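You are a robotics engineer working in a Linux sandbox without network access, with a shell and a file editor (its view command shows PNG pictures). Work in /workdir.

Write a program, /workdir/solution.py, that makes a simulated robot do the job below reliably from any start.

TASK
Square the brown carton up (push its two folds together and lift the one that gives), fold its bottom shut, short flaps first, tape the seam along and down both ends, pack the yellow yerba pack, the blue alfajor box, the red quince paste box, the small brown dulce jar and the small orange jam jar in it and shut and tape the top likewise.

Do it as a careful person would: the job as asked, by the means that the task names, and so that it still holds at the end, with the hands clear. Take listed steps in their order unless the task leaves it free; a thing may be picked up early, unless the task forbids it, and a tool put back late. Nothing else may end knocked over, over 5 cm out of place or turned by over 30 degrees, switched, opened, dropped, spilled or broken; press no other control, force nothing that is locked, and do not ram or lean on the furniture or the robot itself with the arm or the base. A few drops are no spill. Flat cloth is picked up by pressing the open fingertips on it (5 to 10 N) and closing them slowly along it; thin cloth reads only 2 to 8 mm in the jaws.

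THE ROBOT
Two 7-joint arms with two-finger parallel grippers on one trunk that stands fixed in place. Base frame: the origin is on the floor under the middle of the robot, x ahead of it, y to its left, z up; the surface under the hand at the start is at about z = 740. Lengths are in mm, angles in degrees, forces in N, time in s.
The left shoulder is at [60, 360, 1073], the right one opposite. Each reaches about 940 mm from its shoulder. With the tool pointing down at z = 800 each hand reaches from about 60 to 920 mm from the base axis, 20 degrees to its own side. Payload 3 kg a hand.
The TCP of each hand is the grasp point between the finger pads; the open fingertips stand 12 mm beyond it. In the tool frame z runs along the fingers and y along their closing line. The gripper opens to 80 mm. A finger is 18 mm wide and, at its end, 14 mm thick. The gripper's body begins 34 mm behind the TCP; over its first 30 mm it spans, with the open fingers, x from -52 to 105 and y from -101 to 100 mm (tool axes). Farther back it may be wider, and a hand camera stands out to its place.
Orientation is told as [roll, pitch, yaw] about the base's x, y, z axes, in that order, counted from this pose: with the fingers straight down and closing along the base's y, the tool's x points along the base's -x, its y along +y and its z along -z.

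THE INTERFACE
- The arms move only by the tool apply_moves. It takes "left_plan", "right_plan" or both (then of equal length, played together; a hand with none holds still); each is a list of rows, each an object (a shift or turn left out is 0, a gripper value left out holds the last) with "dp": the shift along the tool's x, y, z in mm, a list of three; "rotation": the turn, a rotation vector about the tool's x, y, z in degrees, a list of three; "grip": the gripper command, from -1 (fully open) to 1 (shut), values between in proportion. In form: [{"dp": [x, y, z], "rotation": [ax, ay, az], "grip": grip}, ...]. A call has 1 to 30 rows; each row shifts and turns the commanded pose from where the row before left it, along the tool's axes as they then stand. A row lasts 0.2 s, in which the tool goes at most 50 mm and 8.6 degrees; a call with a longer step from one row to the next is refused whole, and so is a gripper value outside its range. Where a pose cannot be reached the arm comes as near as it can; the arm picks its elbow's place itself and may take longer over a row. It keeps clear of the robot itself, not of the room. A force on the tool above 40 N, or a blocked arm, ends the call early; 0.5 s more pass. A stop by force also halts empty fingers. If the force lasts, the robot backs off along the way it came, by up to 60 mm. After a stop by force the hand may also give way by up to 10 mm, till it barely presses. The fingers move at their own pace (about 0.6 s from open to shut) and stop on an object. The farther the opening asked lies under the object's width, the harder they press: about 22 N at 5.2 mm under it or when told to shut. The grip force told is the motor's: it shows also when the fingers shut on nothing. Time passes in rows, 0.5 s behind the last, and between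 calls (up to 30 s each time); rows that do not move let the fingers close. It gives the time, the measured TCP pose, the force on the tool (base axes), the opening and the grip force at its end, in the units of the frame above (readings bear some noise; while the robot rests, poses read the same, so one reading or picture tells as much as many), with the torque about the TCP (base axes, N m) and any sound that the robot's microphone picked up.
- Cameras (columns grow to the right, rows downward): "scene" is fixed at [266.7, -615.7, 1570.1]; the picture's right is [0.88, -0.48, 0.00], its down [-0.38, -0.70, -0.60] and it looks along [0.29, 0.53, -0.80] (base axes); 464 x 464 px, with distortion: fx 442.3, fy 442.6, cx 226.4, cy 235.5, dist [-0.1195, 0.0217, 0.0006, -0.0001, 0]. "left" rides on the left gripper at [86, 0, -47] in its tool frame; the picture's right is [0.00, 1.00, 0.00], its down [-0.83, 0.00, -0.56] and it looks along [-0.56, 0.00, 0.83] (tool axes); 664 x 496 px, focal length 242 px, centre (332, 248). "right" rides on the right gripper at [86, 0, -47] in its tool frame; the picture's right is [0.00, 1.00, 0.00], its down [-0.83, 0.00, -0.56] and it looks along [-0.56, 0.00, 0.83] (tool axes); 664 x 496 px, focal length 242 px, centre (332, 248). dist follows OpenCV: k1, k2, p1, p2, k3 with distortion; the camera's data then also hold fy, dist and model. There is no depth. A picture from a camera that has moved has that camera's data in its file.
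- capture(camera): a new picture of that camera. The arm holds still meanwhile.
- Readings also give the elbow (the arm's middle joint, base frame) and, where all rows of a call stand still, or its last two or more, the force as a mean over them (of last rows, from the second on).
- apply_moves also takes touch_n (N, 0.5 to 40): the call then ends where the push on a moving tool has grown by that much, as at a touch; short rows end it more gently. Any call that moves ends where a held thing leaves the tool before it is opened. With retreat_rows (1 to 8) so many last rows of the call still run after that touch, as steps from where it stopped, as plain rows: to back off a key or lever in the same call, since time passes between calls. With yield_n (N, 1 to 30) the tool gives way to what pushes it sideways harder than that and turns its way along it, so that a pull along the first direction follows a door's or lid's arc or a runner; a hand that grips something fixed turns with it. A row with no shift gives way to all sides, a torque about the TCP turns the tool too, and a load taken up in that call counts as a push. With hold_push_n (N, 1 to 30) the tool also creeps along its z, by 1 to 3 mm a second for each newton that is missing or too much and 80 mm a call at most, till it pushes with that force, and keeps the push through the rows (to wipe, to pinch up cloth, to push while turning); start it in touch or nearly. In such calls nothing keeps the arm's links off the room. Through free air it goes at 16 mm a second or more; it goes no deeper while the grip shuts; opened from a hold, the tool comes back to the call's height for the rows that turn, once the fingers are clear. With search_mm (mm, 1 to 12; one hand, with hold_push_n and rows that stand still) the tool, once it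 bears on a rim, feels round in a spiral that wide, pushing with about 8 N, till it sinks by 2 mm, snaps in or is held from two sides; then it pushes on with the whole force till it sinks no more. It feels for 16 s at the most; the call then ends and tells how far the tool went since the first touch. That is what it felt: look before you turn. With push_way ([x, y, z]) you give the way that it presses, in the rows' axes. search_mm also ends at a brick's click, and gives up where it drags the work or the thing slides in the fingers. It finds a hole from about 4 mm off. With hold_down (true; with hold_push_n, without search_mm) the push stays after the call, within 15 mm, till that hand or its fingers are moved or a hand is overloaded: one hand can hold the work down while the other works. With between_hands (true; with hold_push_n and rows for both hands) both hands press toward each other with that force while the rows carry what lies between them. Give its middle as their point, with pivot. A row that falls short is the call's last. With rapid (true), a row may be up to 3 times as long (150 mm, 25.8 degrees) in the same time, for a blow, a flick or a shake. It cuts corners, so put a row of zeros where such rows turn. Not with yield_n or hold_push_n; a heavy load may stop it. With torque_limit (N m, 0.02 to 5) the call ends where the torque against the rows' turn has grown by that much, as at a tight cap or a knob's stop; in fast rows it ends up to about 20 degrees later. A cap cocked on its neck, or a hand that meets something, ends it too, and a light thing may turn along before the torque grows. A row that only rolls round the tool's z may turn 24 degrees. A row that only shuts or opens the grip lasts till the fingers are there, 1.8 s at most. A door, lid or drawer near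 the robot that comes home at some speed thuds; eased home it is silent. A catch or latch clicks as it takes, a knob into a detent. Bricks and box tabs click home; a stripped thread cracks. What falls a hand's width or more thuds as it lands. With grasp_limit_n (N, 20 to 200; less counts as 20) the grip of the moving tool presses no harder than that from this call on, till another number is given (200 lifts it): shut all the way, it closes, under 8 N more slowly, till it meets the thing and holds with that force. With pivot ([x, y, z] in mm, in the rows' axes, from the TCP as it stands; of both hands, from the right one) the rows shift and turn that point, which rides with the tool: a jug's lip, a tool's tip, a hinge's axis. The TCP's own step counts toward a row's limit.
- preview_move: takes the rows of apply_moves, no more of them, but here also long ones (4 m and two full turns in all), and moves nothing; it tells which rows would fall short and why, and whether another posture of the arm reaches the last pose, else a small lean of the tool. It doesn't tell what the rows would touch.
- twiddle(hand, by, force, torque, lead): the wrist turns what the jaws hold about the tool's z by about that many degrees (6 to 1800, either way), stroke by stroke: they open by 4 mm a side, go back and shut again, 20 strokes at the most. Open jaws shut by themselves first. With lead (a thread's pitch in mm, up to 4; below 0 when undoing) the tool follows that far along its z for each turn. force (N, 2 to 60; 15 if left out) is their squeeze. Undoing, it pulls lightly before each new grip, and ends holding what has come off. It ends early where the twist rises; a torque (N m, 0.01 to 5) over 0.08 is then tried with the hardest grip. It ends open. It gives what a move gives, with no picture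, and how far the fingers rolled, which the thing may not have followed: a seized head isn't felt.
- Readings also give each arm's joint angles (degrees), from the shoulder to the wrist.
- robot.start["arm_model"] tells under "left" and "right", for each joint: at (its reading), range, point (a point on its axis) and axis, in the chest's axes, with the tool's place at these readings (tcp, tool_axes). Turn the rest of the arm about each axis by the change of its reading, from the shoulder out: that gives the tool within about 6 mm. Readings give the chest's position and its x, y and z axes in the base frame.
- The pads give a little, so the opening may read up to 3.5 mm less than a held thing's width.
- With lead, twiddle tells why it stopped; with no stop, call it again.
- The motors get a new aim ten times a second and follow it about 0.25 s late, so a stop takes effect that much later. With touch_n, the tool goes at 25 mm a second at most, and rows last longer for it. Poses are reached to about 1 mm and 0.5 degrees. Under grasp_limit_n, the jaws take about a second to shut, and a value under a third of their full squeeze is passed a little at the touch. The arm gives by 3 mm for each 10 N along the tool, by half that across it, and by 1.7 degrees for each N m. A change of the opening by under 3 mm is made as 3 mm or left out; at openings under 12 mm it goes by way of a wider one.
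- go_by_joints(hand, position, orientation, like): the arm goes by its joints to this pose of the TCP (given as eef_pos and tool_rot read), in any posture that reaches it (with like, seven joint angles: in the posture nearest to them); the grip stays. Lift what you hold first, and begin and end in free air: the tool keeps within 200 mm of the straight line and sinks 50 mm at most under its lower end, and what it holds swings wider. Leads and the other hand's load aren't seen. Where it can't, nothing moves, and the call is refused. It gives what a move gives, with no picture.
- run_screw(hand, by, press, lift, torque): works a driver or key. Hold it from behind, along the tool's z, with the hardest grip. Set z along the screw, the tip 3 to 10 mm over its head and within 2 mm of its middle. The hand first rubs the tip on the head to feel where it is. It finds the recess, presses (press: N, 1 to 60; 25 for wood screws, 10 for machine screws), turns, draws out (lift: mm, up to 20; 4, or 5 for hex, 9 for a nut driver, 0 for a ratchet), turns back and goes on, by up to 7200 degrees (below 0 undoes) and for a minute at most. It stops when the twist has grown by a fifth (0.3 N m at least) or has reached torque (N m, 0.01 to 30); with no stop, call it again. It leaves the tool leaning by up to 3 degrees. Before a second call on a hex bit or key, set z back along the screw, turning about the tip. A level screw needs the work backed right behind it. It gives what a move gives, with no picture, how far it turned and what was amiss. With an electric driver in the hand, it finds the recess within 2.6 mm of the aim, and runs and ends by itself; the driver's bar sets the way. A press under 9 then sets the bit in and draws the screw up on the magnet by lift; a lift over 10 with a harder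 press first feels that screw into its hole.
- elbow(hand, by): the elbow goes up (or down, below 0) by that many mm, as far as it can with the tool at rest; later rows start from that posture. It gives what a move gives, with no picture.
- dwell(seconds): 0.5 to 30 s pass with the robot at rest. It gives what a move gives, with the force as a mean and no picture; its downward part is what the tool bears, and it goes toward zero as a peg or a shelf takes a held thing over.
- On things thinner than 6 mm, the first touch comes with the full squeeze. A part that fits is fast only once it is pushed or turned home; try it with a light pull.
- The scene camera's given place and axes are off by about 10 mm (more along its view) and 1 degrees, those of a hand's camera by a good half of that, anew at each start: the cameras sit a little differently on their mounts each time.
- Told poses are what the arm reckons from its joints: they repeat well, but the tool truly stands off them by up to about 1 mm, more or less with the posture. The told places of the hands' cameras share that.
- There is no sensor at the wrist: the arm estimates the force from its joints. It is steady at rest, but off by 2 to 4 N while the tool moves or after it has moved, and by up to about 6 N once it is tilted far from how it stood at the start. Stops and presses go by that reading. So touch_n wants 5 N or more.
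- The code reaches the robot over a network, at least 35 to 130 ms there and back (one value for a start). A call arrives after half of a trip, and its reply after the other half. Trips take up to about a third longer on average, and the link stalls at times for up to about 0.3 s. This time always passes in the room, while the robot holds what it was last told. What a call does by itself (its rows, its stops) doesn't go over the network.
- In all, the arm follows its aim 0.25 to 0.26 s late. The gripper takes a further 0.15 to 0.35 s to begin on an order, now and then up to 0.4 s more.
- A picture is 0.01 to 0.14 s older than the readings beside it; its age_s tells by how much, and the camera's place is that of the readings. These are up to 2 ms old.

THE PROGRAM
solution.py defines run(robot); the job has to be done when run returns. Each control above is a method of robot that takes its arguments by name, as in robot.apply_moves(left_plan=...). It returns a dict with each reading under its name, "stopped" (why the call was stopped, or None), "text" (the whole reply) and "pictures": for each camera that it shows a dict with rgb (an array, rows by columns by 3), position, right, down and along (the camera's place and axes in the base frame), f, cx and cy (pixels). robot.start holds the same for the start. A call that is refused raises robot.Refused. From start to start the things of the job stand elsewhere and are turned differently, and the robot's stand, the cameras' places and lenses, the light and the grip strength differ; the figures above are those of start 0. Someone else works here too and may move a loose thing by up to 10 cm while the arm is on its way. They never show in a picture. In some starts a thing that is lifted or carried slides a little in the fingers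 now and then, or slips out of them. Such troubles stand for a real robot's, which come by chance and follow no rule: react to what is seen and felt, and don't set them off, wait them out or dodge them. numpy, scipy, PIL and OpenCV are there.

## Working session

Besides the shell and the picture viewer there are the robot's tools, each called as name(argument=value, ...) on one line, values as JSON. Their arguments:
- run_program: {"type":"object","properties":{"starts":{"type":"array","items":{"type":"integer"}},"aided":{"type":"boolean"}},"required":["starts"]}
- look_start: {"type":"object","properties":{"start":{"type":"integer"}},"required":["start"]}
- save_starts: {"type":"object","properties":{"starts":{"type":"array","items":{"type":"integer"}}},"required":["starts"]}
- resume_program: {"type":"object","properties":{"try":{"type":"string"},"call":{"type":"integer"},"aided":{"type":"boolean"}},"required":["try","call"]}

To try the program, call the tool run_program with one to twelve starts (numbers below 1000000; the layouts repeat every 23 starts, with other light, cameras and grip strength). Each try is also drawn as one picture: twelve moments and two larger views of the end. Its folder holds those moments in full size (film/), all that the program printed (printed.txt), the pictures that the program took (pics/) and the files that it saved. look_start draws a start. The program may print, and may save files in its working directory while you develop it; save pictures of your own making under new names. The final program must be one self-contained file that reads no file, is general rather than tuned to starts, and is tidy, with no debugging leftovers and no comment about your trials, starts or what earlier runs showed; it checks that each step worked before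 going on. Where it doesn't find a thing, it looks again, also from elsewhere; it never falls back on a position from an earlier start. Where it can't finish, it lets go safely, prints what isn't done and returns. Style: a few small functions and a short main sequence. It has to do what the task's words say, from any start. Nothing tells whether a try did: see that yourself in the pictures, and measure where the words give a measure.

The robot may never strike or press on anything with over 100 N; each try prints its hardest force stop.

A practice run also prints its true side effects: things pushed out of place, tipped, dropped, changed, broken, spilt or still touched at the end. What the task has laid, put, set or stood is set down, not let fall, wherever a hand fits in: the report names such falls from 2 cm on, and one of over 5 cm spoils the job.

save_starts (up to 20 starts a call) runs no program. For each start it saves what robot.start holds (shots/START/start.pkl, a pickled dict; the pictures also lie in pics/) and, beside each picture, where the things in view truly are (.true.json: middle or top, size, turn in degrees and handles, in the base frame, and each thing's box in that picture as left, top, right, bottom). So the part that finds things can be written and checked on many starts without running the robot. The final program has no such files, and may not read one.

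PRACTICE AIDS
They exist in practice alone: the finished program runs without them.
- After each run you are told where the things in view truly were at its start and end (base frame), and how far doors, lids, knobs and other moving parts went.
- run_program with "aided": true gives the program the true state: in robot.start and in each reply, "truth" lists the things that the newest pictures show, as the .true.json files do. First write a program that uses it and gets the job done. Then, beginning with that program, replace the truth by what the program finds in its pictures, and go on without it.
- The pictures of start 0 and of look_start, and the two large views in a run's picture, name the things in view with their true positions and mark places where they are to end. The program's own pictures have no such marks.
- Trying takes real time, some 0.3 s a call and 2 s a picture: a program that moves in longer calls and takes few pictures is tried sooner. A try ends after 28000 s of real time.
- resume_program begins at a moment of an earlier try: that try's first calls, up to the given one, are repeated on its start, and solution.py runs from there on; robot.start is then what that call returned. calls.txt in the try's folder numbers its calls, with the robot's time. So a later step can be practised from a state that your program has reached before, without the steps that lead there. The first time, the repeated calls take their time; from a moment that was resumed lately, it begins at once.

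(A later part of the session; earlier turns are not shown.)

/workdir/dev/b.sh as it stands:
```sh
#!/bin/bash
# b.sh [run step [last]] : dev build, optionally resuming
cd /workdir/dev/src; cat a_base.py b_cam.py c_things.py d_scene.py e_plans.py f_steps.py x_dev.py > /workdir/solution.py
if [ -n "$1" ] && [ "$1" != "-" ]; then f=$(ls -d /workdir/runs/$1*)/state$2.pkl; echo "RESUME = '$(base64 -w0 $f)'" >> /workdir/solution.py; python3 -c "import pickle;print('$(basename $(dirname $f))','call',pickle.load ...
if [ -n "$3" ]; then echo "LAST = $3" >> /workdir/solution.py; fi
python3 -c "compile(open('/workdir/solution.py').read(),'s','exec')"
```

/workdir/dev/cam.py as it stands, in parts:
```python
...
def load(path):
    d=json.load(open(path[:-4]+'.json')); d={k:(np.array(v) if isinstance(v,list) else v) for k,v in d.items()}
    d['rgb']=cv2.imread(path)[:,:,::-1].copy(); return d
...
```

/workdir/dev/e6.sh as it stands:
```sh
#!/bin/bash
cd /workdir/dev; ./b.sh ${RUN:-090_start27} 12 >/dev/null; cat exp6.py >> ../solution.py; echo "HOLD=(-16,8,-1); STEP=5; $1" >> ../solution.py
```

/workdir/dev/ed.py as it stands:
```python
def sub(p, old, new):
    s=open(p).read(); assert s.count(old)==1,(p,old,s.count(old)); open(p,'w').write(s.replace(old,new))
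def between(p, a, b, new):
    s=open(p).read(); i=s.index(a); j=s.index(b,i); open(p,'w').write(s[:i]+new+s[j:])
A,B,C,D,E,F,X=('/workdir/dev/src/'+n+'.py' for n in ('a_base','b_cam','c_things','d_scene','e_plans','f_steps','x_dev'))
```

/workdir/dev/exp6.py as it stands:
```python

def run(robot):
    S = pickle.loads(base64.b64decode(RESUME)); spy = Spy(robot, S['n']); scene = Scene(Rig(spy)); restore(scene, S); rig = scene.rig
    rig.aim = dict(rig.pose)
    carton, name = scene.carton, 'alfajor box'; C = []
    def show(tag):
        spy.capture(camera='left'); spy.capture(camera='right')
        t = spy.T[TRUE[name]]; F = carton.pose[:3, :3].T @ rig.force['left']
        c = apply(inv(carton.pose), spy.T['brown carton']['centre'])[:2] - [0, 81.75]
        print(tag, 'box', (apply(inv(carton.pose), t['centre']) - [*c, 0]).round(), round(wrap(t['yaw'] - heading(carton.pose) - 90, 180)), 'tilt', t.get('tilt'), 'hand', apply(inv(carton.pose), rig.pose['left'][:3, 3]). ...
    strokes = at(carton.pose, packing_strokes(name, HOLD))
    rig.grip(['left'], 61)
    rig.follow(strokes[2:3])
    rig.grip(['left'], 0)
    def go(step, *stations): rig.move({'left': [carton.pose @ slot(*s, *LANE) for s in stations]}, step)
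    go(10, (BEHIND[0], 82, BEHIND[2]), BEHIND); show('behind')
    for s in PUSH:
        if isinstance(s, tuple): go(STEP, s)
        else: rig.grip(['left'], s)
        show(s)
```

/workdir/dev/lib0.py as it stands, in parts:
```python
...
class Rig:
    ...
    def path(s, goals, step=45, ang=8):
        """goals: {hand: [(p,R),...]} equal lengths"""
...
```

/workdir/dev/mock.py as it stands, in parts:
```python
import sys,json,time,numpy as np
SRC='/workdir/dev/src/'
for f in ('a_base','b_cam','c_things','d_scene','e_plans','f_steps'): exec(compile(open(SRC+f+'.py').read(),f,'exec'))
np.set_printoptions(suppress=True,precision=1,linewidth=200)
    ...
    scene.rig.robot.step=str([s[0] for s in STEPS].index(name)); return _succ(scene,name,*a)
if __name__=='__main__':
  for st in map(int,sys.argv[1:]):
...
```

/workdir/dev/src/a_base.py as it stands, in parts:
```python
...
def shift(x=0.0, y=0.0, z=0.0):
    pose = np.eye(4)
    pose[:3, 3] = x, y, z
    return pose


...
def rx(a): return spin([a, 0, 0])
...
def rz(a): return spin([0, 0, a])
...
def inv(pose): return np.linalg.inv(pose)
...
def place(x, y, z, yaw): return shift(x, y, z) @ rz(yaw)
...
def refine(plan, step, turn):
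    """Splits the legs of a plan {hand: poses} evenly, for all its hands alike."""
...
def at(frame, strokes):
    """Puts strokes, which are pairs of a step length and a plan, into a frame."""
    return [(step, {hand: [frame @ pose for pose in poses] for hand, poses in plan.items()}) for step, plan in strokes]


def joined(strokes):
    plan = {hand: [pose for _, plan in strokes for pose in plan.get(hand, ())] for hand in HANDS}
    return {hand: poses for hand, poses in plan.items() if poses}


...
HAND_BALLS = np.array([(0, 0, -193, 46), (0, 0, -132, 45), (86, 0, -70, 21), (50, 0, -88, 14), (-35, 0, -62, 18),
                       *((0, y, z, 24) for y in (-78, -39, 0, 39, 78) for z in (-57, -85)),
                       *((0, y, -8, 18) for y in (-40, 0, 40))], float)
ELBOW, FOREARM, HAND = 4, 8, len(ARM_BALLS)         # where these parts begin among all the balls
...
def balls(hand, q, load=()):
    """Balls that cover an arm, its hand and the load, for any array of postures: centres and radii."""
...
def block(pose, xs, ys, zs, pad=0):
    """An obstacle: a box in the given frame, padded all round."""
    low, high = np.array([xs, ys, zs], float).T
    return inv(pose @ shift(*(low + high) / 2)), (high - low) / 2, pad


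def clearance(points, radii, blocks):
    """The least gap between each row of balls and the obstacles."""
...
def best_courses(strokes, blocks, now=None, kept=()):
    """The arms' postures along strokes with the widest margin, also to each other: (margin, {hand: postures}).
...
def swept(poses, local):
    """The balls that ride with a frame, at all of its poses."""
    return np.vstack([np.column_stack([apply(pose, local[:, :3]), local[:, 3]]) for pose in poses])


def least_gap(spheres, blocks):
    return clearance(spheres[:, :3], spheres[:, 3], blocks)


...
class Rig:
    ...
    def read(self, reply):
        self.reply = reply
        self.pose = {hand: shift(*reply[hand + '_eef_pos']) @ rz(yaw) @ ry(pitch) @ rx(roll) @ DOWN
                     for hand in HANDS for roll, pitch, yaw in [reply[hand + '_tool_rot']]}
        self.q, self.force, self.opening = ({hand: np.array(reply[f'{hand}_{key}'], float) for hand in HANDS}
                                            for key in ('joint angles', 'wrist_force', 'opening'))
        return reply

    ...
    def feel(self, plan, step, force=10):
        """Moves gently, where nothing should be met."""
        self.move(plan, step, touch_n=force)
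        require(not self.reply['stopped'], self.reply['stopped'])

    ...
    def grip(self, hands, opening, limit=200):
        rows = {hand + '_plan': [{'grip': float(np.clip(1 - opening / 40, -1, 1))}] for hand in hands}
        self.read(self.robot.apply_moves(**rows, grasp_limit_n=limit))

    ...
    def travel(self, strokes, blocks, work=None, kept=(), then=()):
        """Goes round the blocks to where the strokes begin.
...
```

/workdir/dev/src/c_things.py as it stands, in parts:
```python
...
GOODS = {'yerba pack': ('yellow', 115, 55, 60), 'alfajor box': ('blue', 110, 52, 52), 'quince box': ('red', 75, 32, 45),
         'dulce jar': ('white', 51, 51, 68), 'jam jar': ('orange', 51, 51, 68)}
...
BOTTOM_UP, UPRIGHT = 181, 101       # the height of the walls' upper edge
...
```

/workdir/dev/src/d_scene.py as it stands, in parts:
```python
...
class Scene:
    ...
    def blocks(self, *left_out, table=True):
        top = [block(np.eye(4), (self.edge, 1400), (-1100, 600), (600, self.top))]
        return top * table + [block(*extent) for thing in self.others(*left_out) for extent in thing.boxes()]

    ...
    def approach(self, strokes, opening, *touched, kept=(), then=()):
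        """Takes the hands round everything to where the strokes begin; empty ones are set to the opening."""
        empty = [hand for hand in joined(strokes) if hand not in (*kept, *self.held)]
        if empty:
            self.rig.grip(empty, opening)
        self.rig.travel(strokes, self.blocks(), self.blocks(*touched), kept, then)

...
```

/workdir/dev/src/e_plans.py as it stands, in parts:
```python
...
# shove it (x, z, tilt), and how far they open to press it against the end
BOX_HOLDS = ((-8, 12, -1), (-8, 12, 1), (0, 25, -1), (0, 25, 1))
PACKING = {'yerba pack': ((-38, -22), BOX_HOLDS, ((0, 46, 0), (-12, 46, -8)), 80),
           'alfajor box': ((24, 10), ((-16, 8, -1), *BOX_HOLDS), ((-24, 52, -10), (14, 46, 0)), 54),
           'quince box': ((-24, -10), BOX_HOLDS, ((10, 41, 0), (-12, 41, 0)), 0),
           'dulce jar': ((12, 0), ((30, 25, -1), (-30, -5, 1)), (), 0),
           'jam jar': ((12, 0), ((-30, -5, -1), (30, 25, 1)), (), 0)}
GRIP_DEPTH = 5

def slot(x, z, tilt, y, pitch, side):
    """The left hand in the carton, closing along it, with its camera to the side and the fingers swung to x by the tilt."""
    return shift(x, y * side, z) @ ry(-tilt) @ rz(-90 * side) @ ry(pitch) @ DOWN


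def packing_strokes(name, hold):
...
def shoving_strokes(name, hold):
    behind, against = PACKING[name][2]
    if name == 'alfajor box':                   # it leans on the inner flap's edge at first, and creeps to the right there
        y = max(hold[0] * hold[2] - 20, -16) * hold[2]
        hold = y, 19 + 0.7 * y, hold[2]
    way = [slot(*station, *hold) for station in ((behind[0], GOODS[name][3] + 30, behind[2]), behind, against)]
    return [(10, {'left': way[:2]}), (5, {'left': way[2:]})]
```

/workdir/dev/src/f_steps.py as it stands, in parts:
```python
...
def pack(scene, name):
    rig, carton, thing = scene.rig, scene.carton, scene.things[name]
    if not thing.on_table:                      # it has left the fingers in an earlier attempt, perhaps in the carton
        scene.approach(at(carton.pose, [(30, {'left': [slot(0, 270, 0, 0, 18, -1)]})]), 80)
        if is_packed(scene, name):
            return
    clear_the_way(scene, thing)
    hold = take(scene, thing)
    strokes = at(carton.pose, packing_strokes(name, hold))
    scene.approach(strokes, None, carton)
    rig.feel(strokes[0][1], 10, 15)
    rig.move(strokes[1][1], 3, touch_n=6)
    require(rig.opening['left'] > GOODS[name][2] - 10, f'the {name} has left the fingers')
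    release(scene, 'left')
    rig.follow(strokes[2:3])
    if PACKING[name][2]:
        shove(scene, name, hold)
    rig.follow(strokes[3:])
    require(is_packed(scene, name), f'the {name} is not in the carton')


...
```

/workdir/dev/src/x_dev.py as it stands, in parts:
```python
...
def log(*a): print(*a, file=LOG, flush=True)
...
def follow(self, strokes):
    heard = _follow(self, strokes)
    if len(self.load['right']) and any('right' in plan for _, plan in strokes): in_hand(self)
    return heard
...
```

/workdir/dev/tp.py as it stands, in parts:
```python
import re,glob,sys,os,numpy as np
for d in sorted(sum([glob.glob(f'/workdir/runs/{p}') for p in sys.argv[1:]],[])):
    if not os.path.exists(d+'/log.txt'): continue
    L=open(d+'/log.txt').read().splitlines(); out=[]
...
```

resume_program(try="090_start27", call=455, aided=true)

```text
start 27: the program ran to its end; ended at 760 s after 21 calls; force stops 0; side effects: parcel alfajores is still touched; picture: runs/091_start27/film.png
truly, at the start (base frame, mm): brown carton middle [619.0, -287.0, 742.0], turned -66.0 degrees; yellow yerba pack middle [812.0, 95.0, 775.0], turned 155.0 degrees; brown carton inside top [578.0, -305.0, 823.0], turned -66.0 degrees; blue alfajor box middle [773.0, 12.0, 771.0], turned 155.0 degrees; red quince paste box middle [869.0, 218.0, 767.0], turned 155.0 degrees; small brown dulce jar middle [891.0, 141.0, 779.0], turned 155.0 degrees; small orange jam jar middle [796.0, 185.0, 779.0], turned 155.0 degrees; brown carton front bottom flap middle [535.0, -324.0, 742.0], turned to 0.0 degrees (shut 90.0, open 0.0); brown carton left bottom flap middle [523.0, -286.0, 748.0], turned to 0.0 degrees (shut 90.0, open 0.0); brown carton back bottom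 flap middle [599.0, -470.0, 751.0], turned to 0.0 degrees (shut 90.0, open 0.0); brown carton left wall middle [603.0, -251.0, 748.0], turned to 2.0 degrees (shut 90.0, open 0.0); brown carton back wall middle [683.0, -434.0, 751.0], turned to 178.0 degrees (shut 90.0, open 0.0); brown carton left top flap middle [683.0, -216.0, 748.0], turned to 0.0 degrees (shut 90.0, open 0.0); brown carton front top flap middle [703.0, -251.0, 742.0], turned to 0.0 degrees (shut 90.0, open 0.0); brown carton back top flap middle [767.0, -397.0, 751.0], turned to 0.0 degrees (shut 90.0, open 0.0)
truly, at the end (base frame, mm): brown carton middle [569.0, -106.0, 792.0], turned 22.0 degrees; yellow yerba pack middle [520.0, -206.0, 777.0], turned 118.0 degrees; brown carton inside top [600.0, -182.0, 748.0], turned 22.0 degrees; blue alfajor box middle [664.0, -132.0, 773.0], turned 123.0 degrees; red quince paste box middle [869.0, 218.0, 767.0], turned 155.0 degrees; small brown dulce jar middle [891.0, 141.0, 779.0], turned 155.0 degrees; small orange jam jar middle [796.0, 185.0, 779.0], turned 155.0 degrees; brown carton front bottom flap middle [585.0, -144.0, 742.0], turned to 90.2 degrees (shut 90.0, open 0.0); brown carton back bottom flap middle [622.0, -217.0, 742.0], turned to 90.1 degrees (shut 90.0, open 0.0); brown carton back wall middle [638.0, -255.0, 792.0], turned to 92.4 degrees (shut 90.0, open 0.0); brown carton right bottom flap middle [679.0, -151.0, 746.0], turned to 89.9 degrees (shut 90.0, open 0.0); brown carton left bottom flap middle [528.0, -210.0, 746.0], turned to 89.9 degrees (shut 90.0, open 0.0); brown carton right wall middle [716.0, -134.0, 792.0], turned to 87.6 degrees (shut 90.0, open 0.0); brown carton left wall middle [491.0, -227.0, 792.0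], turned to 87.6 degrees (shut 90.0, open 0.0); brown carton front top flap middle [561.0, -87.0, 878.0], turned to -30.3 degrees (shut 90.0, open 0.0); brown carton back top flap middle [646.0, -274.0, 878.0], turned to -31.2 degrees (shut 90.0, open 0.0)
truly, parts that move: brown carton front bottom flap turns from 90 (shut) to 0 (open) degrees: 0 at the start, -0.2 to 90.3 on the way, 90.2 at the end; brown carton left bottom flap turns from 90 (shut) to 0 (open) degrees: 0 at the start, 0 to 164.8 on the way, 89.9 at the end; brown carton back bottom flap turns from 90 (shut) to 0 (open) degrees: 0 at the start, 0 to 90.2 on the way, 90.1 at the end; brown carton left wall turns from 90 (shut) to 0 (open) degrees: 2 at the start, 2 to 134.2 on the way, 87.6 at the end; brown carton back wall turns from 90 (shut) to 0 (open) degrees: 178 at the start, 45.8 to 178 on the way, 92.4 at the end; brown carton left top flap turns from 90 (shut) to 0 (open) degrees: 0 at the start, -0.3 to 0 on the way, -0.3 at the end; brown carton front top flap turns from 90 (shut) to 0 (open) degrees: 0 at the start, -64.2 to 2.4 on the way, -30.3 at the end; brown carton back top flap turns from 90 (shut) to 0 (open) degrees: 0 at the start, -66.4 to 1.1 on the way, -31.2 at the end
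behind box [32. 20. 32.] 0 tilt 6 hand [-22.  -5.  52.] [ 0. -0.  2.] carton [-1. -7.]
(-12, 49, -6) box [33. 19. 32.] 0 tilt 6 hand [-12.  -4.  51.] [-3.  2.  1.] carton [ 1. -6.]
(0, 52, -3) box [39. 19. 33.] 2 tilt 2 hand [ 0. -4. 53.] [-2.  1.  1.] carton [ 5. -6.]
(14, 55, 0) box [50. 20. 33.] 6 tilt 0 hand [13. -4. 56.] [-2.  2. -0.] carton [ 5. -6.]
27 box [64. 20. 33.] 9 tilt 0 hand [13. -4. 56.] [-1.  1. -1.] carton [ 5. -6.]
54 box [77. 20. 33.] 10 tilt 0 hand [13. -4. 56.] [-2.  2. -1.] carton [ 5. -6.]
```

```bash
cd /workdir/dev; python3 - <<'E'
s=open('exp6.py').read()
s=s.replace("    rig.grip(['left'], 61)\n    rig.follow(strokes[2:3])\n","    show('down'); rig.grip(['left'], 61)\n    rig.follow(strokes[2:3]); show('up')\n")
s=s.replace("go(10, (BEHIND[0], 82, BEHIND[2]), BEHIND); show('behind')","go(10, (BEHIND[0], 82, BEHIND[2])); show('over'); go(10, BEHIND); show('behind'); spy.capture(camera='scene'); print(rig.q['left'], rig.reply['text'][:300] if 'short' in rig.reply['text'] else '')")
open('exp6.py','w').write(s)
E
./e6.sh "LANE=(4,30,-1); BEHIND=(-24,50,-10); PUSH=[(-5,53,-5),(14,56,0),30,66]"
```

```text
(no output)
```

resume_program(try="090_start27", call=455, aided=true)

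```text
start 27: the program crashed; ended at 758 s after 13 calls; force stops 0; side effects: encomienda is still touched; encomienda front top is still touched; picture: runs/092_start27/film.png
truly, at the start (base frame, mm): brown carton middle [619.0, -287.0, 742.0], turned -66.0 degrees; yellow yerba pack middle [812.0, 95.0, 775.0], turned 155.0 degrees; brown carton inside top [578.0, -305.0, 823.0], turned -66.0 degrees; blue alfajor box middle [773.0, 12.0, 771.0], turned 155.0 degrees; red quince paste box middle [869.0, 218.0, 767.0], turned 155.0 degrees; small brown dulce jar middle [891.0, 141.0, 779.0], turned 155.0 degrees; small orange jam jar middle [796.0, 185.0, 779.0], turned 155.0 degrees; brown carton front bottom flap middle [535.0, -324.0, 742.0], turned to 0.0 degrees (shut 90.0, open 0.0); brown carton left bottom flap middle [523.0, -286.0, 748.0], turned to 0.0 degrees (shut 90.0, open 0.0); brown carton back bottom flap middle [599.0, -470.0, 751.0], turned to 0.0 degrees (shut 90.0, open 0.0); brown carton left wall middle [603.0, -251.0, 748.0], turned to 2.0 degrees (shut 90.0, open 0.0); brown carton back wall middle [683.0, -434.0, 751.0], turned to 178.0 degrees (shut 90.0, open 0.0); brown carton left top flap middle [683.0, -216.0, 748.0], turned to 0.0 degrees (shut 90.0, open 0.0); brown carton front top flap middle [703.0, -251.0, 742.0], turned to 0.0 degrees (shut 90.0, open 0.0); brown carton back top flap middle [767.0, -397.0, 751.0], turned to 0.0 degrees (shut 90.0, open 0.0)
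truly, at the end (base frame, mm): brown carton middle [565.0, -110.0, 792.0], turned 22.0 degrees; yellow yerba pack middle [515.0, -209.0, 777.0], turned 118.0 degrees; brown carton inside top [595.0, -186.0, 748.0], turned 22.0 degrees; blue alfajor box middle [619.0, -155.0, 772.0], turned 113.0 degrees; red quince paste box middle [869.0, 218.0, 767.0], turned 155.0 degrees; small brown dulce jar middle [891.0, 141.0, 779.0], turned 155.0 degrees; small orange jam jar middle [796.0, 185.0, 779.0], turned 155.0 degrees; brown carton back bottom flap middle [617.0, -222.0, 742.0], turned to 90.1 degrees (shut 90.0, open 0.0); brown carton front bottom flap middle [580.0, -148.0, 742.0], turned to 90.2 degrees (shut 90.0, open 0.0); brown carton back wall middle [632.0, -260.0, 792.0], turned to 92.4 degrees (shut 90.0, open 0.0); brown carton left bottom flap middle [523.0, -214.0, 746.0], turned to 89.9 degrees (shut 90.0, open 0.0); brown carton left wall middle [485.0, -231.0, 792.0], turned to 87.6 degrees (shut 90.0, open 0.0); brown carton right bottom flap middle [674.0, -156.0, 746.0], turned to 89.9 degrees (shut 90.0, open 0.0); brown carton back top flap middle [640.0, -279.0, 878.0], turned to -31.2 degrees (shut 90.0, open 0.0); brown carton left top flap middle [485.0, -231.0, 880.0], turned to -0.3 degrees (shut 90.0, open 0.0); brown carton front top flap middle [557.0, -91.0, 878.0], turned to -30.8 degrees (shut 90.0, open 0.0)
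truly, parts that move: brown carton front bottom flap turns from 90 (shut) to 0 (open) degrees: 0 at the start, 0 to 90.2 on the way, 90.2 at the end; brown carton left bottom flap turns from 90 (shut) to 0 (open) degrees: 0 at the start, 0 to 89.9 on the way, 89.9 at the end; brown carton back bottom flap turns from 90 (shut) to 0 (open) degrees: 0 at the start, 0 to 90.2 on the way, 90.1 at the end; brown carton left wall turns from 90 (shut) to 0 (open) degrees: 2 at the start, 2 to 87.6 on the way, 87.6 at the end; brown carton back wall turns from 90 (shut) to 0 (open) degrees: 178 at the start, 92.4 to 178 on the way, 92.4 at the end; brown carton left top flap turns from 90 (shut) to 0 (open) degrees: 0 at the start, -0.3 to 0 on the way, -0.3 at the end; brown carton front top flap turns from 90 (shut) to 0 (open) degrees: 0 at the start, -31 to 0 on the way, -30.8 at the end; brown carton back top flap turns from 90 (shut) to 0 (open) degrees: 0 at the start, -31.3 to 0 on the way, -31.2 at the end
down box [31. 19. 34.] 1 tilt 10 hand [24. 16. 55.] [0. 1. 1.] carton [-3. -0.]
up box [32. 20. 32.] 1 tilt 6 hand [11. 17. 92.] [ 0.  1. -2.] carton [-3. -0.]
over box [32. 20. 32.] 1 tilt 6 hand [-24.  -3.  82.] [0. 1. 1.] carton [-3. -0.]
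Traceback (most recent call last):
  File "solution.py", line 1689, in run
    go(10, (BEHIND[0], 82, BEHIND[2])); show('over'); go(10, BEHIND); show('behind'); spy.capture(camera='scene'); print(rig.q['left'], rig.reply['text'][:300] if 'short' in rig.reply['text'] else '')
                                                      ~~^^^^^^^^^^^^
  File "solution.py", line 1688, in go
    def go(step, *stations): rig.move({'left': [carton.pose @ slot(*s, *LANE) for s in stations]}, step)
                             ~~~~~~~~^^^^^^^^^^^^^^^^^^^^^^^^^^^^^^^^^^^^^^^^^^^^^^^^^^^^^^^^^^^^^^^^^^^
  File "solution.py", line 1613, in _loud_move
    try: return _move(self, plan, *a, **k)
                ~~~~~^^^^^^^^^^^^^^^^^^^^^
  File "solution.py", line 319, in move
    raise Trouble(reply['stopped'] or 'an arm fell short of its aim')
<run_path>.Trouble: stopped in row 2 (left hand): the arm was blocked (hand on something outside); the commanded pose is now the measured one
```

View /workdir/runs/092_start27/film.png

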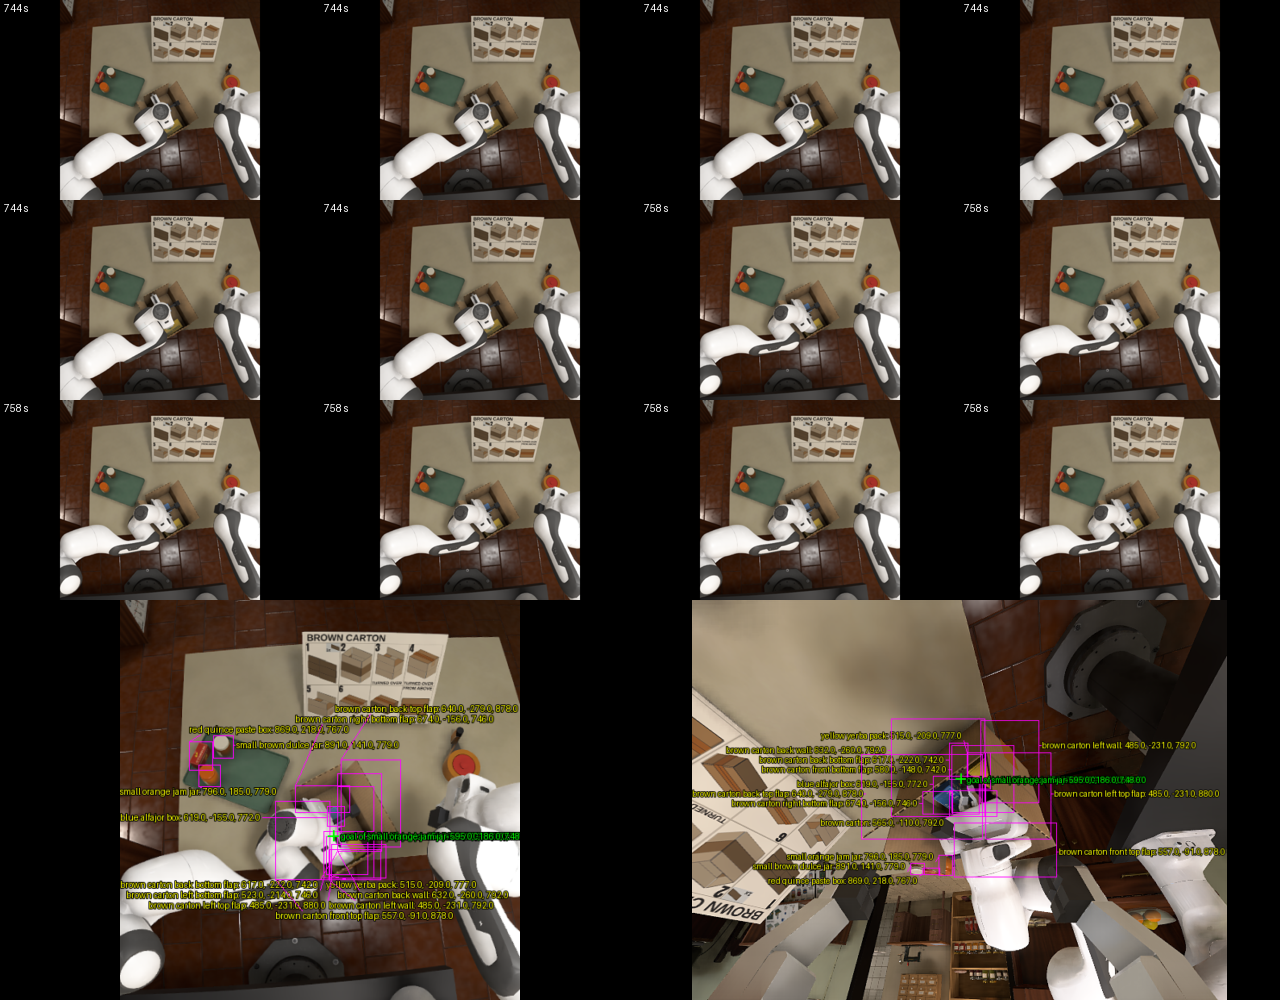

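```bash
cd /workdir/runs/092_start27; tail -5 log.txt | cut -c1-330; ls pics film
```

```text
  452 apply [11,58,38,94,-22,16,-195] l [0,1,1] [0,-1,0] 0.0 80.1 
  455 apply [12,60,38,92,-27,16,-192] l [-2,0,0] [0,0,1] 0.0 80.1 stopped in row 4 (left hand): the arm was blocked (hand on something outside); the commanded pose is now the measured one
  456 apply [12,61,38,91,-28,16,-192] l [0,-1,-1] [0,-1,0] 0.0 80.1 stopped in row 2 (left hand): the arm was blocked (hand on something outside); the commanded pose is now the measured one
  457 apply [12,61,39,90,-28,16,-192] l [-2,0,2] [1,0,0] 0.0 80.1 stopped in row 2 (left hand): the arm was blocked (hand on something outside); the commanded pose is now the measured one
TROUBLE ['stops so far: 3', 'stopped in row 2 (left hand): the arm was blocked (hand on something outside); the commanded pose is now the measured one'] [  12.   61.   39.   90.  -28.   16. -192.] [ -5. -15.  -3. 138.  17.  55. -88.] [[153.0, 207.0], [153.0, 207.0]]
film:
00_744s.png
01_744s.png
02_744s.png
03_744s.png
04_744s.png
05_744s.png
06_758s.png
07_758s.png
08_758s.png
09_758s.png
10_758s.png
11_758s.png

pics:
506_left.json
506_left.png
507_right.json
507_right.png
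510_left.json
510_left.png
511_right.json
511_right.png
514_left.json
514_left.png
515_right.json
515_right.png
```

```bash
cd /workdir/dev; cat > fl.py <<'E'
import sys,re,glob,os,pickle,numpy as np
for f in ('a_base','b_cam','c_things','d_scene','e_plans'): exec(open('/workdir/dev/src/'+f+'.py').read())
np.set_printoptions(suppress=True,precision=0,linewidth=200)
def flapblocks(pose,angles):
    hinges = ((0, 81.75, 117.5, 0.5), (180, 81.75, 117.5, 0.5), (-90, 122, 77, -3), (90, 122, 77, -3))
    return [block(pose@rz(yaw)@shift(0,out,UPRIGHT+up)@rx(a),(-half,half),(-1.75,1.75),(0,81)) for (yaw,out,half,up),a in zip(hinges,angles)]
def gaps(q,pose,angles=(-31,-31,0,0)):
    c,r=balls('left',np.array(q,float)[None]); B=flapblocks(pose,angles)
    G=np.array([[clearance(c[:,i:i+1],r[i:i+1],[b])[0] for b in B] for i in range(len(r))])
    return G
if __name__=='__main__':
    pose=place(595,-178,740,23)
    for q in ([12,60,38,92,-27,16,-192],[17,59,33,87,-18,26,-197],[22,58,25,85,-24,23,-193],[35,53,11,83,-25,35,-188],[20,60,31,80,-21,40,-196]):
        G=gaps(q,pose); print(q,'arm',G[:HAND].min(0),G[:HAND].argmin(0),'hand',G[HAND:].min(0),G[HAND:].argmin(0))
    for d in sorted(sum([glob.glob(f'/workdir/runs/{p}') for p in sys.argv[1:]],[])):
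        L=open(d+'/log.txt').read(); out=[]
        for k in (11,12,13,14,15):
            if not os.path.exists(d+f'/state{k+1}.pkl'): continue
            P0,P1=[pickle.load(open(d+f'/state{j}.pkl','rb'))['things']['carton'][0] for j in (k,k+1)]
            seg=L[L.index(f'STEP {k} '):L.index(f'STEP {k+1} ')]
            qs=[eval(m) for m in re.findall(r'apply (\[[-\d,]+\]) l ',seg)]
            g=min(gaps(q,P0)[:HAND].min() for q in qs); D=inv(P0)@P1
            out.append(f'{g:4.0f} ({D[0,3]:.0f},{D[1,3]:.0f})'.ljust(14))
        print(os.path.basename(d).ljust(12),*out)
E
python3 fl.py '084_*' '088_*' '090_*'
```

```text
[12, 60, 38, 92, -27, 16, -192] arm [ 10. 211. 107.  42.] [10 12 12 10] hand [ 8. 42. 35.  0.] [ 4  2  6 13]
[17, 59, 33, 87, -18, 26, -197] arm [ 13. 190.  92.  33.] [10 12 12 10] hand [ 9. 24. 23. 11.] [ 4  2  6 13]
[22, 58, 25, 85, -24, 23, -193] arm [ -7. 188.  90.  28.] [10 12 11 10] hand [10. 21.  2. 34.] [ 4  2  5 14]
[35, 53, 11, 83, -25, 35, -188] arm [  7. 167. 112.  18.] [10 12 11 10] hand [ 7. 14. 10. 24.] [ 4  2  5 14]
[20, 60, 31, 80, -21, 40, -196] arm [ 23. 166.  85.  34.] [10 12 11 10] hand [ 9.  9. 17. 17.] [ 4  2  6 13]
084_start27     5 (-14,-1)    -4 (10,-4)      1 (-1,0)      11 (0,-0)      63 (0,0)    
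084_start28     4 (-10,0)     -2 (13,-4)     -3 (-1,0)      -1 (-0,-0)     68 (1,0)    
084_start29    10 (-11,-1)     6 (9,1)        3 (-0,-0)     -6 (-0,-8)     58 (1,-0)   
084_start31     8 (-13,-1)     9 (13,-0)      1 (-0,0)       0 (-0,-0)     55 (0,0)    
084_start33    14 (-12,0)      3 (13,-2)      6 (-1,0)      -3 (1,-0)      59 (-0,-0)  
084_start34     5 (-8,-2)      3 (11,-1)      1 (0,-0)      -3 (1,-4)      52 (0,-0)   
084_start37     8 (-13,-0)    -1 (7,0)        2 (-1,0)     -12 (0,-9)      60 (2,-1)   
084_start39    10 (-10,-0)     2 (14,-2)      2 (0,0)    
084_start44    11 (-6,2)      -6 (16,-4)      2 (0,0)    
084_start45     8 (-13,-0)     1 (8,1)        2 (-0,0)     -10 (2,-9)      55 (0,-0)   
084_start64    11 (-12,-0)     5 (12,-1)      0 (-1,-0)     -2 (0,0)       61 (0,-0)   
084_start7      6 (-11,-3)     7 (13,0)       1 (-1,0)      -1 (-2,-3)     58 (2,2)    
088_start27    -0 (-9,-0)    -21 (20,-21)    -5 (2,1)    
088_start32    10 (-8,-1)     -8 (8,-14)      6 (1,-0)      -6 (-0,-8)     58 (0,0)    
088_start39     9 (-11,-1)   -20 (9,-7)      -2 (-0,0)      -0 (1,-3)      62 (-0,-0)  
088_start44    16 (-5,3)     -22 (21,-18)     3 (-0,0)       2 (-0,-0)     58 (0,0)    
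088_start46     6 (-13,-1)   -13 (14,-23)    -0 (1,1)        3 (-2,0)      62 (1,0)    
088_start47     8 (-15,0)    -17 (18,-19)     3 (-0,1)       2 (-0,0)      68 (-0,0)   
088_start49     5 (-13,-0)   -18 (17,-20)    -0 (-0,-0)     -0 (-0,-0)     60 (0,0)    
088_start56    10 (-5,-2)    -17 (8,-12)     -2 (-0,-0)     -1 (-0,0)      73 (0,-0)   
088_start63    13 (-11,2)      9 (14,15)      8 (4,2)        7 (0,0)       65 (-0,0)   
088_start65     9 (-13,-1)   -13 (19,-21)     4 (1,1)        1 (0,0)       54 (0,0)    
088_start66    11 (-14,1)     -8 (2,-23)      2 (-1,0)      -9 (2,-6)      60 (0,-0)   
088_start82     3 (-12,0)    -20 (21,-19)    -3 (0,-0)      -1 (0,-0)      60 (-0,-0)  
090_start27    11 (-9,-1)     -8 (26,-8)     -1 (-0,1)   
090_start39    10 (-11,-2)    -5 (15,-7)      1 (0,0)       -2 (-0,-0)     62 (0,0)    
090_start44    16 (-7,-0)     -9 (16,-8)      7 (0,-0)       6 (-1,0)      66 (1,0)    
090_start47     8 (-14,0)     -2 (13,-9)      3 (-1,0)       6 (0,0)       60 (-0,-0)  
090_start49     8 (-13,-0)   -11 (17,-7)      4 (-0,-0)      1 (0,0)       59 (0,-0)   
090_start50     6 (-13,2)     -5 (14,-7)      2 (-1,1)      13 (0,-0)      56 (0,0)    
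090_start51     5 (-13,2)     -9 (20,-6)     -0 (-0,0)   
090_start52    13 (-11,-1)    -5 (18,-8)      1 (-0,0)   
090_start53     7 (-7,-1)     -2 (15,-9)      0 (-0,-0)     -1 (0,-0)      58 (-0,-0)  
090_start54     9 (-16,-2)    -0 (13,-8)      2 (-1,1)       0 (0,-0)      65 (0,-0)   
090_start55    15 (-12,0)      6 (25,-5)     10 (-2,0)       5 (0,0)       61 (0,0)    
090_start82     7 (-5,1)      -6 (13,-5)      2 (-0,0)      -1 (-0,-0)     57 (0,-0)   
```

```bash
cd /workdir/dev; cat > fl2.py <<'E'
from fl import *
sites=[(595,-178,23),(547,-241,28),(600,-178,21),(534,-250,28),(536,-137,36),(449,-134,49),(566,-221,27),(480,-180,28)]
def best(site,strokes,pad):
    P=place(*site[:2],740,site[2]); B=[(a,b,pad) for a,b,_ in flapblocks(P,(-31,-31,0,0))]
    m0,c0=best_courses(at(P,strokes),[]); m,c=best_courses(at(P,strokes),B)
    def g(c):
        ce,r=balls('left',c['left']); return clearance(ce[:,ELBOW:HAND],r[ELBOW:HAND],flapblocks(P,(-31,-31,0,0))).min()
    return f'{m0:.0f}/{g(c0):.0f}>{m:.0f}/{g(c):.0f}'.ljust(15) if c else '-'.ljust(15)
def shv(lane): return [(10,{'left':[slot(*s,*lane) for s in ((-24,82,-10),(-24,50,-10),(14,55,0))]})]
for tag,st in [('dulce-1',packing_strokes('dulce jar',(30,25,-1))),('dulce+1',packing_strokes('dulce jar',(-30,-5,1))),('jam-1',packing_strokes('jam jar',(-30,-5,-1))),
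   ('alf8',packing_strokes('alfajor box',(-16,8,-1))),('alf12',packing_strokes('alfajor box',(-8,12,-1))),('alf25',packing_strokes('alfajor box',(0,25,-1))),('alf12+',packing_strokes('alfajor box',(-8,12,1))),
   ('lane8',shv((-16,8,-1))),('lane12',shv((-8,12,-1))),('lane16',shv((0,16,-1))),('lane22',shv((4,22,-1))),('lane+',shv((-16,8,1))),('yer',packing_strokes('yerba pack',(-8,12,-1))),('qui',packing_strokes('quince box',(-8,12,-1)))]:
    print(tag.ljust(8),*[best(s,st,-8) for s in sites])
E
OMP_NUM_THREADS=1 python3 fl2.py
```

```text
dulce-1  28/-10>4/4      30/-10>4/7      25/-10>4/4      30/-10>4/7      29/-9>4/7       29/-3>4/4       30/-10>5/5      30/-8>5/5      
dulce+1  -240/34>-240/34 -401/37>-401/37 -112/35>-112/35 -185/37>-185/37 22/39>22/39     23/40>23/40     -155/43>-155/43 22/38>22/38    
jam-1    19/52>19/52     21/53>21/53     19/52>19/52     22/53>22/53     31/52>31/52     31/52>31/52     22/53>22/53     31/52>31/52    
alf8     25/4>6/6        28/5>11/11      22/3>4/4        28/5>12/12      27/10>18/18     26/18>23/23     28/6>10/10      26/10>17/17    
alf12    25/-2>1/1       28/-0>7/7       22/-4>-1/-1     28/-0>7/7       26/4>13/13      26/11>18/18     28/-0>5/5       26/5>12/12     
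alf25    27/5>8/8        25/0>15/15      24/1>5/5        25/-0>16/16     20/-0>19/19     25/10>19/19     25/2>14/14      20/4>19/19     
alf12+   -               -               -               -               26/25>26/30     29/49>29/49     -               29/26>28/31    
lane8    25/22>22/22     31/22>22/22     22/22>22/22     31/23>22/22     30/23>23/23     29/25>26/26     31/22>22/22     30/23>22/23    
lane12   25/15>16/16     31/15>16/16     22/15>16/16     31/15>17/17     29/16>19/19     30/17>20/20     31/15>16/16     29/16>19/19    
lane16   28/7>10/10      31/8>10/10      25/7>10/10      30/8>10/10      28/8>12/12      31/9>13/13      31/8>10/10      28/8>12/12     
lane22   28/0>2/2        30/2>6/6        25/-1>3/20      29/2>6/6        26/2>6/6        31/4>6/6        30/2>6/6        26/2>6/6       
lane+    -6/38>-6/38     -               -               -               31/46>31/46     30/63>30/63     -               31/47>31/47    
yer      19/24>19/24     28/19>20/24     19/24>19/24     28/19>22/22     28/19>21/21     27/6>20/23      25/21>21/23     29/18>21/23    
qui      25/13>16/16     31/12>16/16     22/14>16/16     30/12>17/17     29/12>16/18     30/10>15/15     31/12>16/16     30/12>16/16    
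```

```bash
cd /workdir/dev; python3 - <<'E'
import sys; sys.path.insert(0,'/workdir/dev')
from ed import *
between(E, "BOX_HOLDS = ", "GRIP_DEPTH = 5", """BOX_HOLDS = ((-8, 12, -1), (-8, 12, 1), (0, 25, -1), (0, 25, 1))
PACKING = {'yerba pack': ((-38, -22), BOX_HOLDS, ((0, 46, 0), (-12, 46, -8)), 80),
           'alfajor box': ((24, 10), ((-16, 8, -1), *BOX_HOLDS), ((-24, 51, -10), (14, 56, 0)), 64),
           'quince box': ((-24, -10), BOX_HOLDS, ((10, 41, 0), (-12, 41, 0)), 0),
           'dulce jar': ((12, 0), ((15, 18, -1), (-15, 6, 1)), (), 0),
           'jam jar': ((12, 0), ((-44, -8, -1), (-44, -16, -1)), (), 0)}
""")
sub(E, """        y = max(hold[0] * hold[2] - 20, -16) * hold[2]
        hold = y, 19 + 0.7 * y, hold[2]
""", """        hold = {-1: (2, 17, -1), 1: (-16, 8, 1)}[hold[2]]
""")
sub(F, """    scene.approach(strokes, None, carton)
    rig.feel(strokes[0][1], 10, 15)""", """    flap = block(carton.pose @ shift(0, 82, UPRIGHT) @ rx(carton.shape[0]), (-118, 118), (-2, 2), (0, 81), -10)
    rig.travel(strokes, scene.blocks(), [flap, *scene.blocks(carton)])          # the wrist comes close to the left flap
    rig.feel(strokes[0][1], 10, 15)""")
E
sed -i "s/('dulce-1',packing_strokes('dulce jar',(30,25,-1))),('dulce+1',packing_strokes('dulce jar',(-30,-5,1))),('jam-1',packing_strokes('jam jar',(-30,-5,-1)))/('dulce-1',packing_strokes('dulce jar',(15,18,-1))),('jam-1',packing_strokes('jam jar',(-44,-8,-1))),('jam-16',packing_strokes('jam jar',(-44,-16,-1)))/" fl2.py; sed -i 's/best(s,st,-8)/best(s,st,-10)/' fl2.py;  OMP_NUM_THREADS=1 python3 fl2.py | head -4
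cat >> fl.py <<'E'
def handgaps(poses):
    cam=np.array([(98.5,y,-38.6,0) for y in (-20,20)]+[(105,y,-48,0) for y in (-20,20)])
    B=flapblocks(np.eye(4),(-31,-31,0,0))+[block(np.eye(4),(-123,123),(s*80,s*83.5) if s>0 else (-83.5,-80),(0,101)) for s in (1,-1)]
    return [round(least_gap(swept(poses,np.vstack([HAND_BALLS[:5],cam])),[b])) for b in B]
E
python3 - <<'E'
import sys; sys.argv=['x']
sys.path.insert(0,'/workdir/dev')
from fl import *
for n in GOODS:
    for h in PACKING[n][1]:
        print(n,h,handgaps(refine(joined(packing_strokes(n,h)[:2]),5,5)['left']), handgaps(refine(joined(shoving_strokes(n,h)),5,5)['left']) if PACKING[n][2] else '')
E
```

```text
dulce-1  25/7>13/11      31/7>14/14      22/8>13/13      31/7>14/12      31/7>15/13      31/10>15/13     31/7>15/13      31/7>13/11     
jam-1    19/55>19/55     22/55>22/55     19/56>19/56     23/55>23/55     30/55>30/55     31/56>31/56     22/55>22/55     30/55>30/55    
jam-16   11/53>11/53     -               8/51>8/51       -               27/67>27/67     29/69>29/69     -               27/68>27/68    
alf8     25/4>8/6        28/5>13/11      22/3>6/4        28/5>14/12      27/10>19/17     26/18>25/23     28/6>12/10      26/10>19/17    
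yerba pack (-8, 12, -1) [8, 2, 58, 84, 9, 6] [7, 0, 69, 75, 7, 0]
yerba pack (-8, 12, 1) [2, 8, 58, 84, 6, 9] [0, 7, 69, 75, 0, 7]
yerba pack (0, 25, -1) [4, 18, 57, 80, 4, 24] [4, 15, 69, 75, 4, 19]
yerba pack (0, 25, 1) [18, 4, 57, 80, 24, 4] [15, 4, 69, 75, 19, 4]
alfajor box (-16, 8, -1) [3, 2, 74, 77, 3, 4] [13, 1, 61, 73, 12, 11]
alfajor box (-8, 12, -1) [7, 1, 74, 77, 7, 3] [13, 1, 61, 73, 12, 11]
alfajor box (-8, 12, 1) [1, 7, 74, 77, 3, 7] [2, 3, 62, 74, 4, 3]
alfajor box (0, 25, -1) [4, 16, 72, 76, 4, 22] [13, 1, 61, 73, 12, 11]
alfajor box (0, 25, 1) [16, 4, 72, 76, 22, 4] [2, 3, 62, 74, 4, 3]
quince box (-8, 12, -1) [7, -1, 76, 74, 7, 0] [7, 0, 65, 63, 7, 0]
quince box (-8, 12, 1) [-1, 7, 76, 74, 0, 7] [0, 7, 65, 63, 0, 7]
quince box (0, 25, -1) [4, 12, 73, 72, 4, 14] [4, 14, 65, 63, 4, 18]
quince box (0, 25, 1) [12, 4, 73, 72, 14, 4] [14, 4, 65, 63, 18, 4]
dulce jar (15, 18, -1) [26, 0, 64, 88, 26, 32] 
dulce jar (-15, 6, 1) [6, 12, 64, 88, 10, 13] 
jam jar (-44, -8, -1) [4, 13, 64, 88, 12, 13] 
jam jar (-44, -16, -1) [14, 2, 64, 88, 18, 2] 
```

```bash
cd /workdir/dev; ls; wc -l src/*.py; cat b.sh; cat mk2.sh
```

```text
a.png
addlay.py
aik.py
aik0.py
b.png
b.sh
bak068
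bak074
bak079
bak082
c1.py
c2.py
c3.py
c4.py
c5.py
cam.py
clamp0.py
e1.py
e10.py
e11.py
e12.py
e13.py
e14.py
e15.py
e16.py
e17.py
e18.py
e19.py
e2.py
e3.py
e4.py
e5.py
e6.py
e6.sh
e7.py
e8.py
e9.py
ed.py
exp1.py
exp2.py
exp3.py
exp4.py
exp5.py
exp6.py
fl.py
fl2.py
flap0.py
g1.py
g10.py
g11.py
g12.py
g13.py
g14.py
g15.py
g16.py
g2.py
g3.py
g4.py
g5.py
g6.py
g7.py
g8.py
g9.py
gun0.py
k1.py
k10.py
k11.py
k12.py
k2.py
k3.py
k4.py
k5.py
k6.py
k7.py
k8.py
k9.py
kin.py
lay.py
layouts.json
lg.sh
lib0.py
m0.png
m1.png
m1.txt
m2.txt
mk.sh
mk2.sh
mklay.py
mock.py
mont.py
mounts034.pkl
p0.py
p1.py
p2.py
p3.py
p4.py
p5.py
p6.py
p7.py
p8.py
pk.py
q1.py
q2.py
q3.py
q4.py
q5.py
q6.py
q7.py
q8.py
q9.py
rp.py
s1.py
sites
sites.py
src
t.py
t1.py
tape0.py
tp.py
tr.py
v.py
v1.py
v2.py
v3.py
v4.py
v5.py
v6.py
variant.txt
  444 src/a_base.py
  210 src/b_cam.py
   70 src/c_things.py
  150 src/d_scene.py
  213 src/e_plans.py
  465 src/f_steps.py
  120 src/x_dev.py
 1672 total
#!/bin/bash
# b.sh [run step [last]] : dev build, optionally resuming
cd /workdir/dev/src; cat a_base.py b_cam.py c_things.py d_scene.py e_plans.py f_steps.py x_dev.py > /workdir/solution.py
if [ -n "$1" ] && [ "$1" != "-" ]; then f=$(ls -d /workdir/runs/$1*)/state$2.pkl; echo "RESUME = '$(base64 -w0 $f)'" >> /workdir/solution.py; python3 -c "import pickle;print('$(basename $(dirname $f))','call',pickle.load(open('$f','rb'))['n'])"; fi
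if [ -n "$3" ]; then echo "LAST = $3" >> /workdir/solution.py; fi
python3 -c "compile(open('/workdir/solution.py').read(),'s','exec')"
#!/bin/bash
cd /workdir/dev; printf '%s\n' "$@" | xargs -P2 -I{} sh -c 'python3 mock.py {} 2>&1 | tr "\n" " " | sed "s/The carton is packed and taped./OK/" | sed -E "s/ [0-9]+s  / /g" | sed -E "s,\([0-9]+ -[0-9]+ -?[0-9]+\) g[0-9]+ m\[[12][0-9]\,[123][0-9]\],,g" | cut -c1-420; echo' | grep --line-buffered .
```

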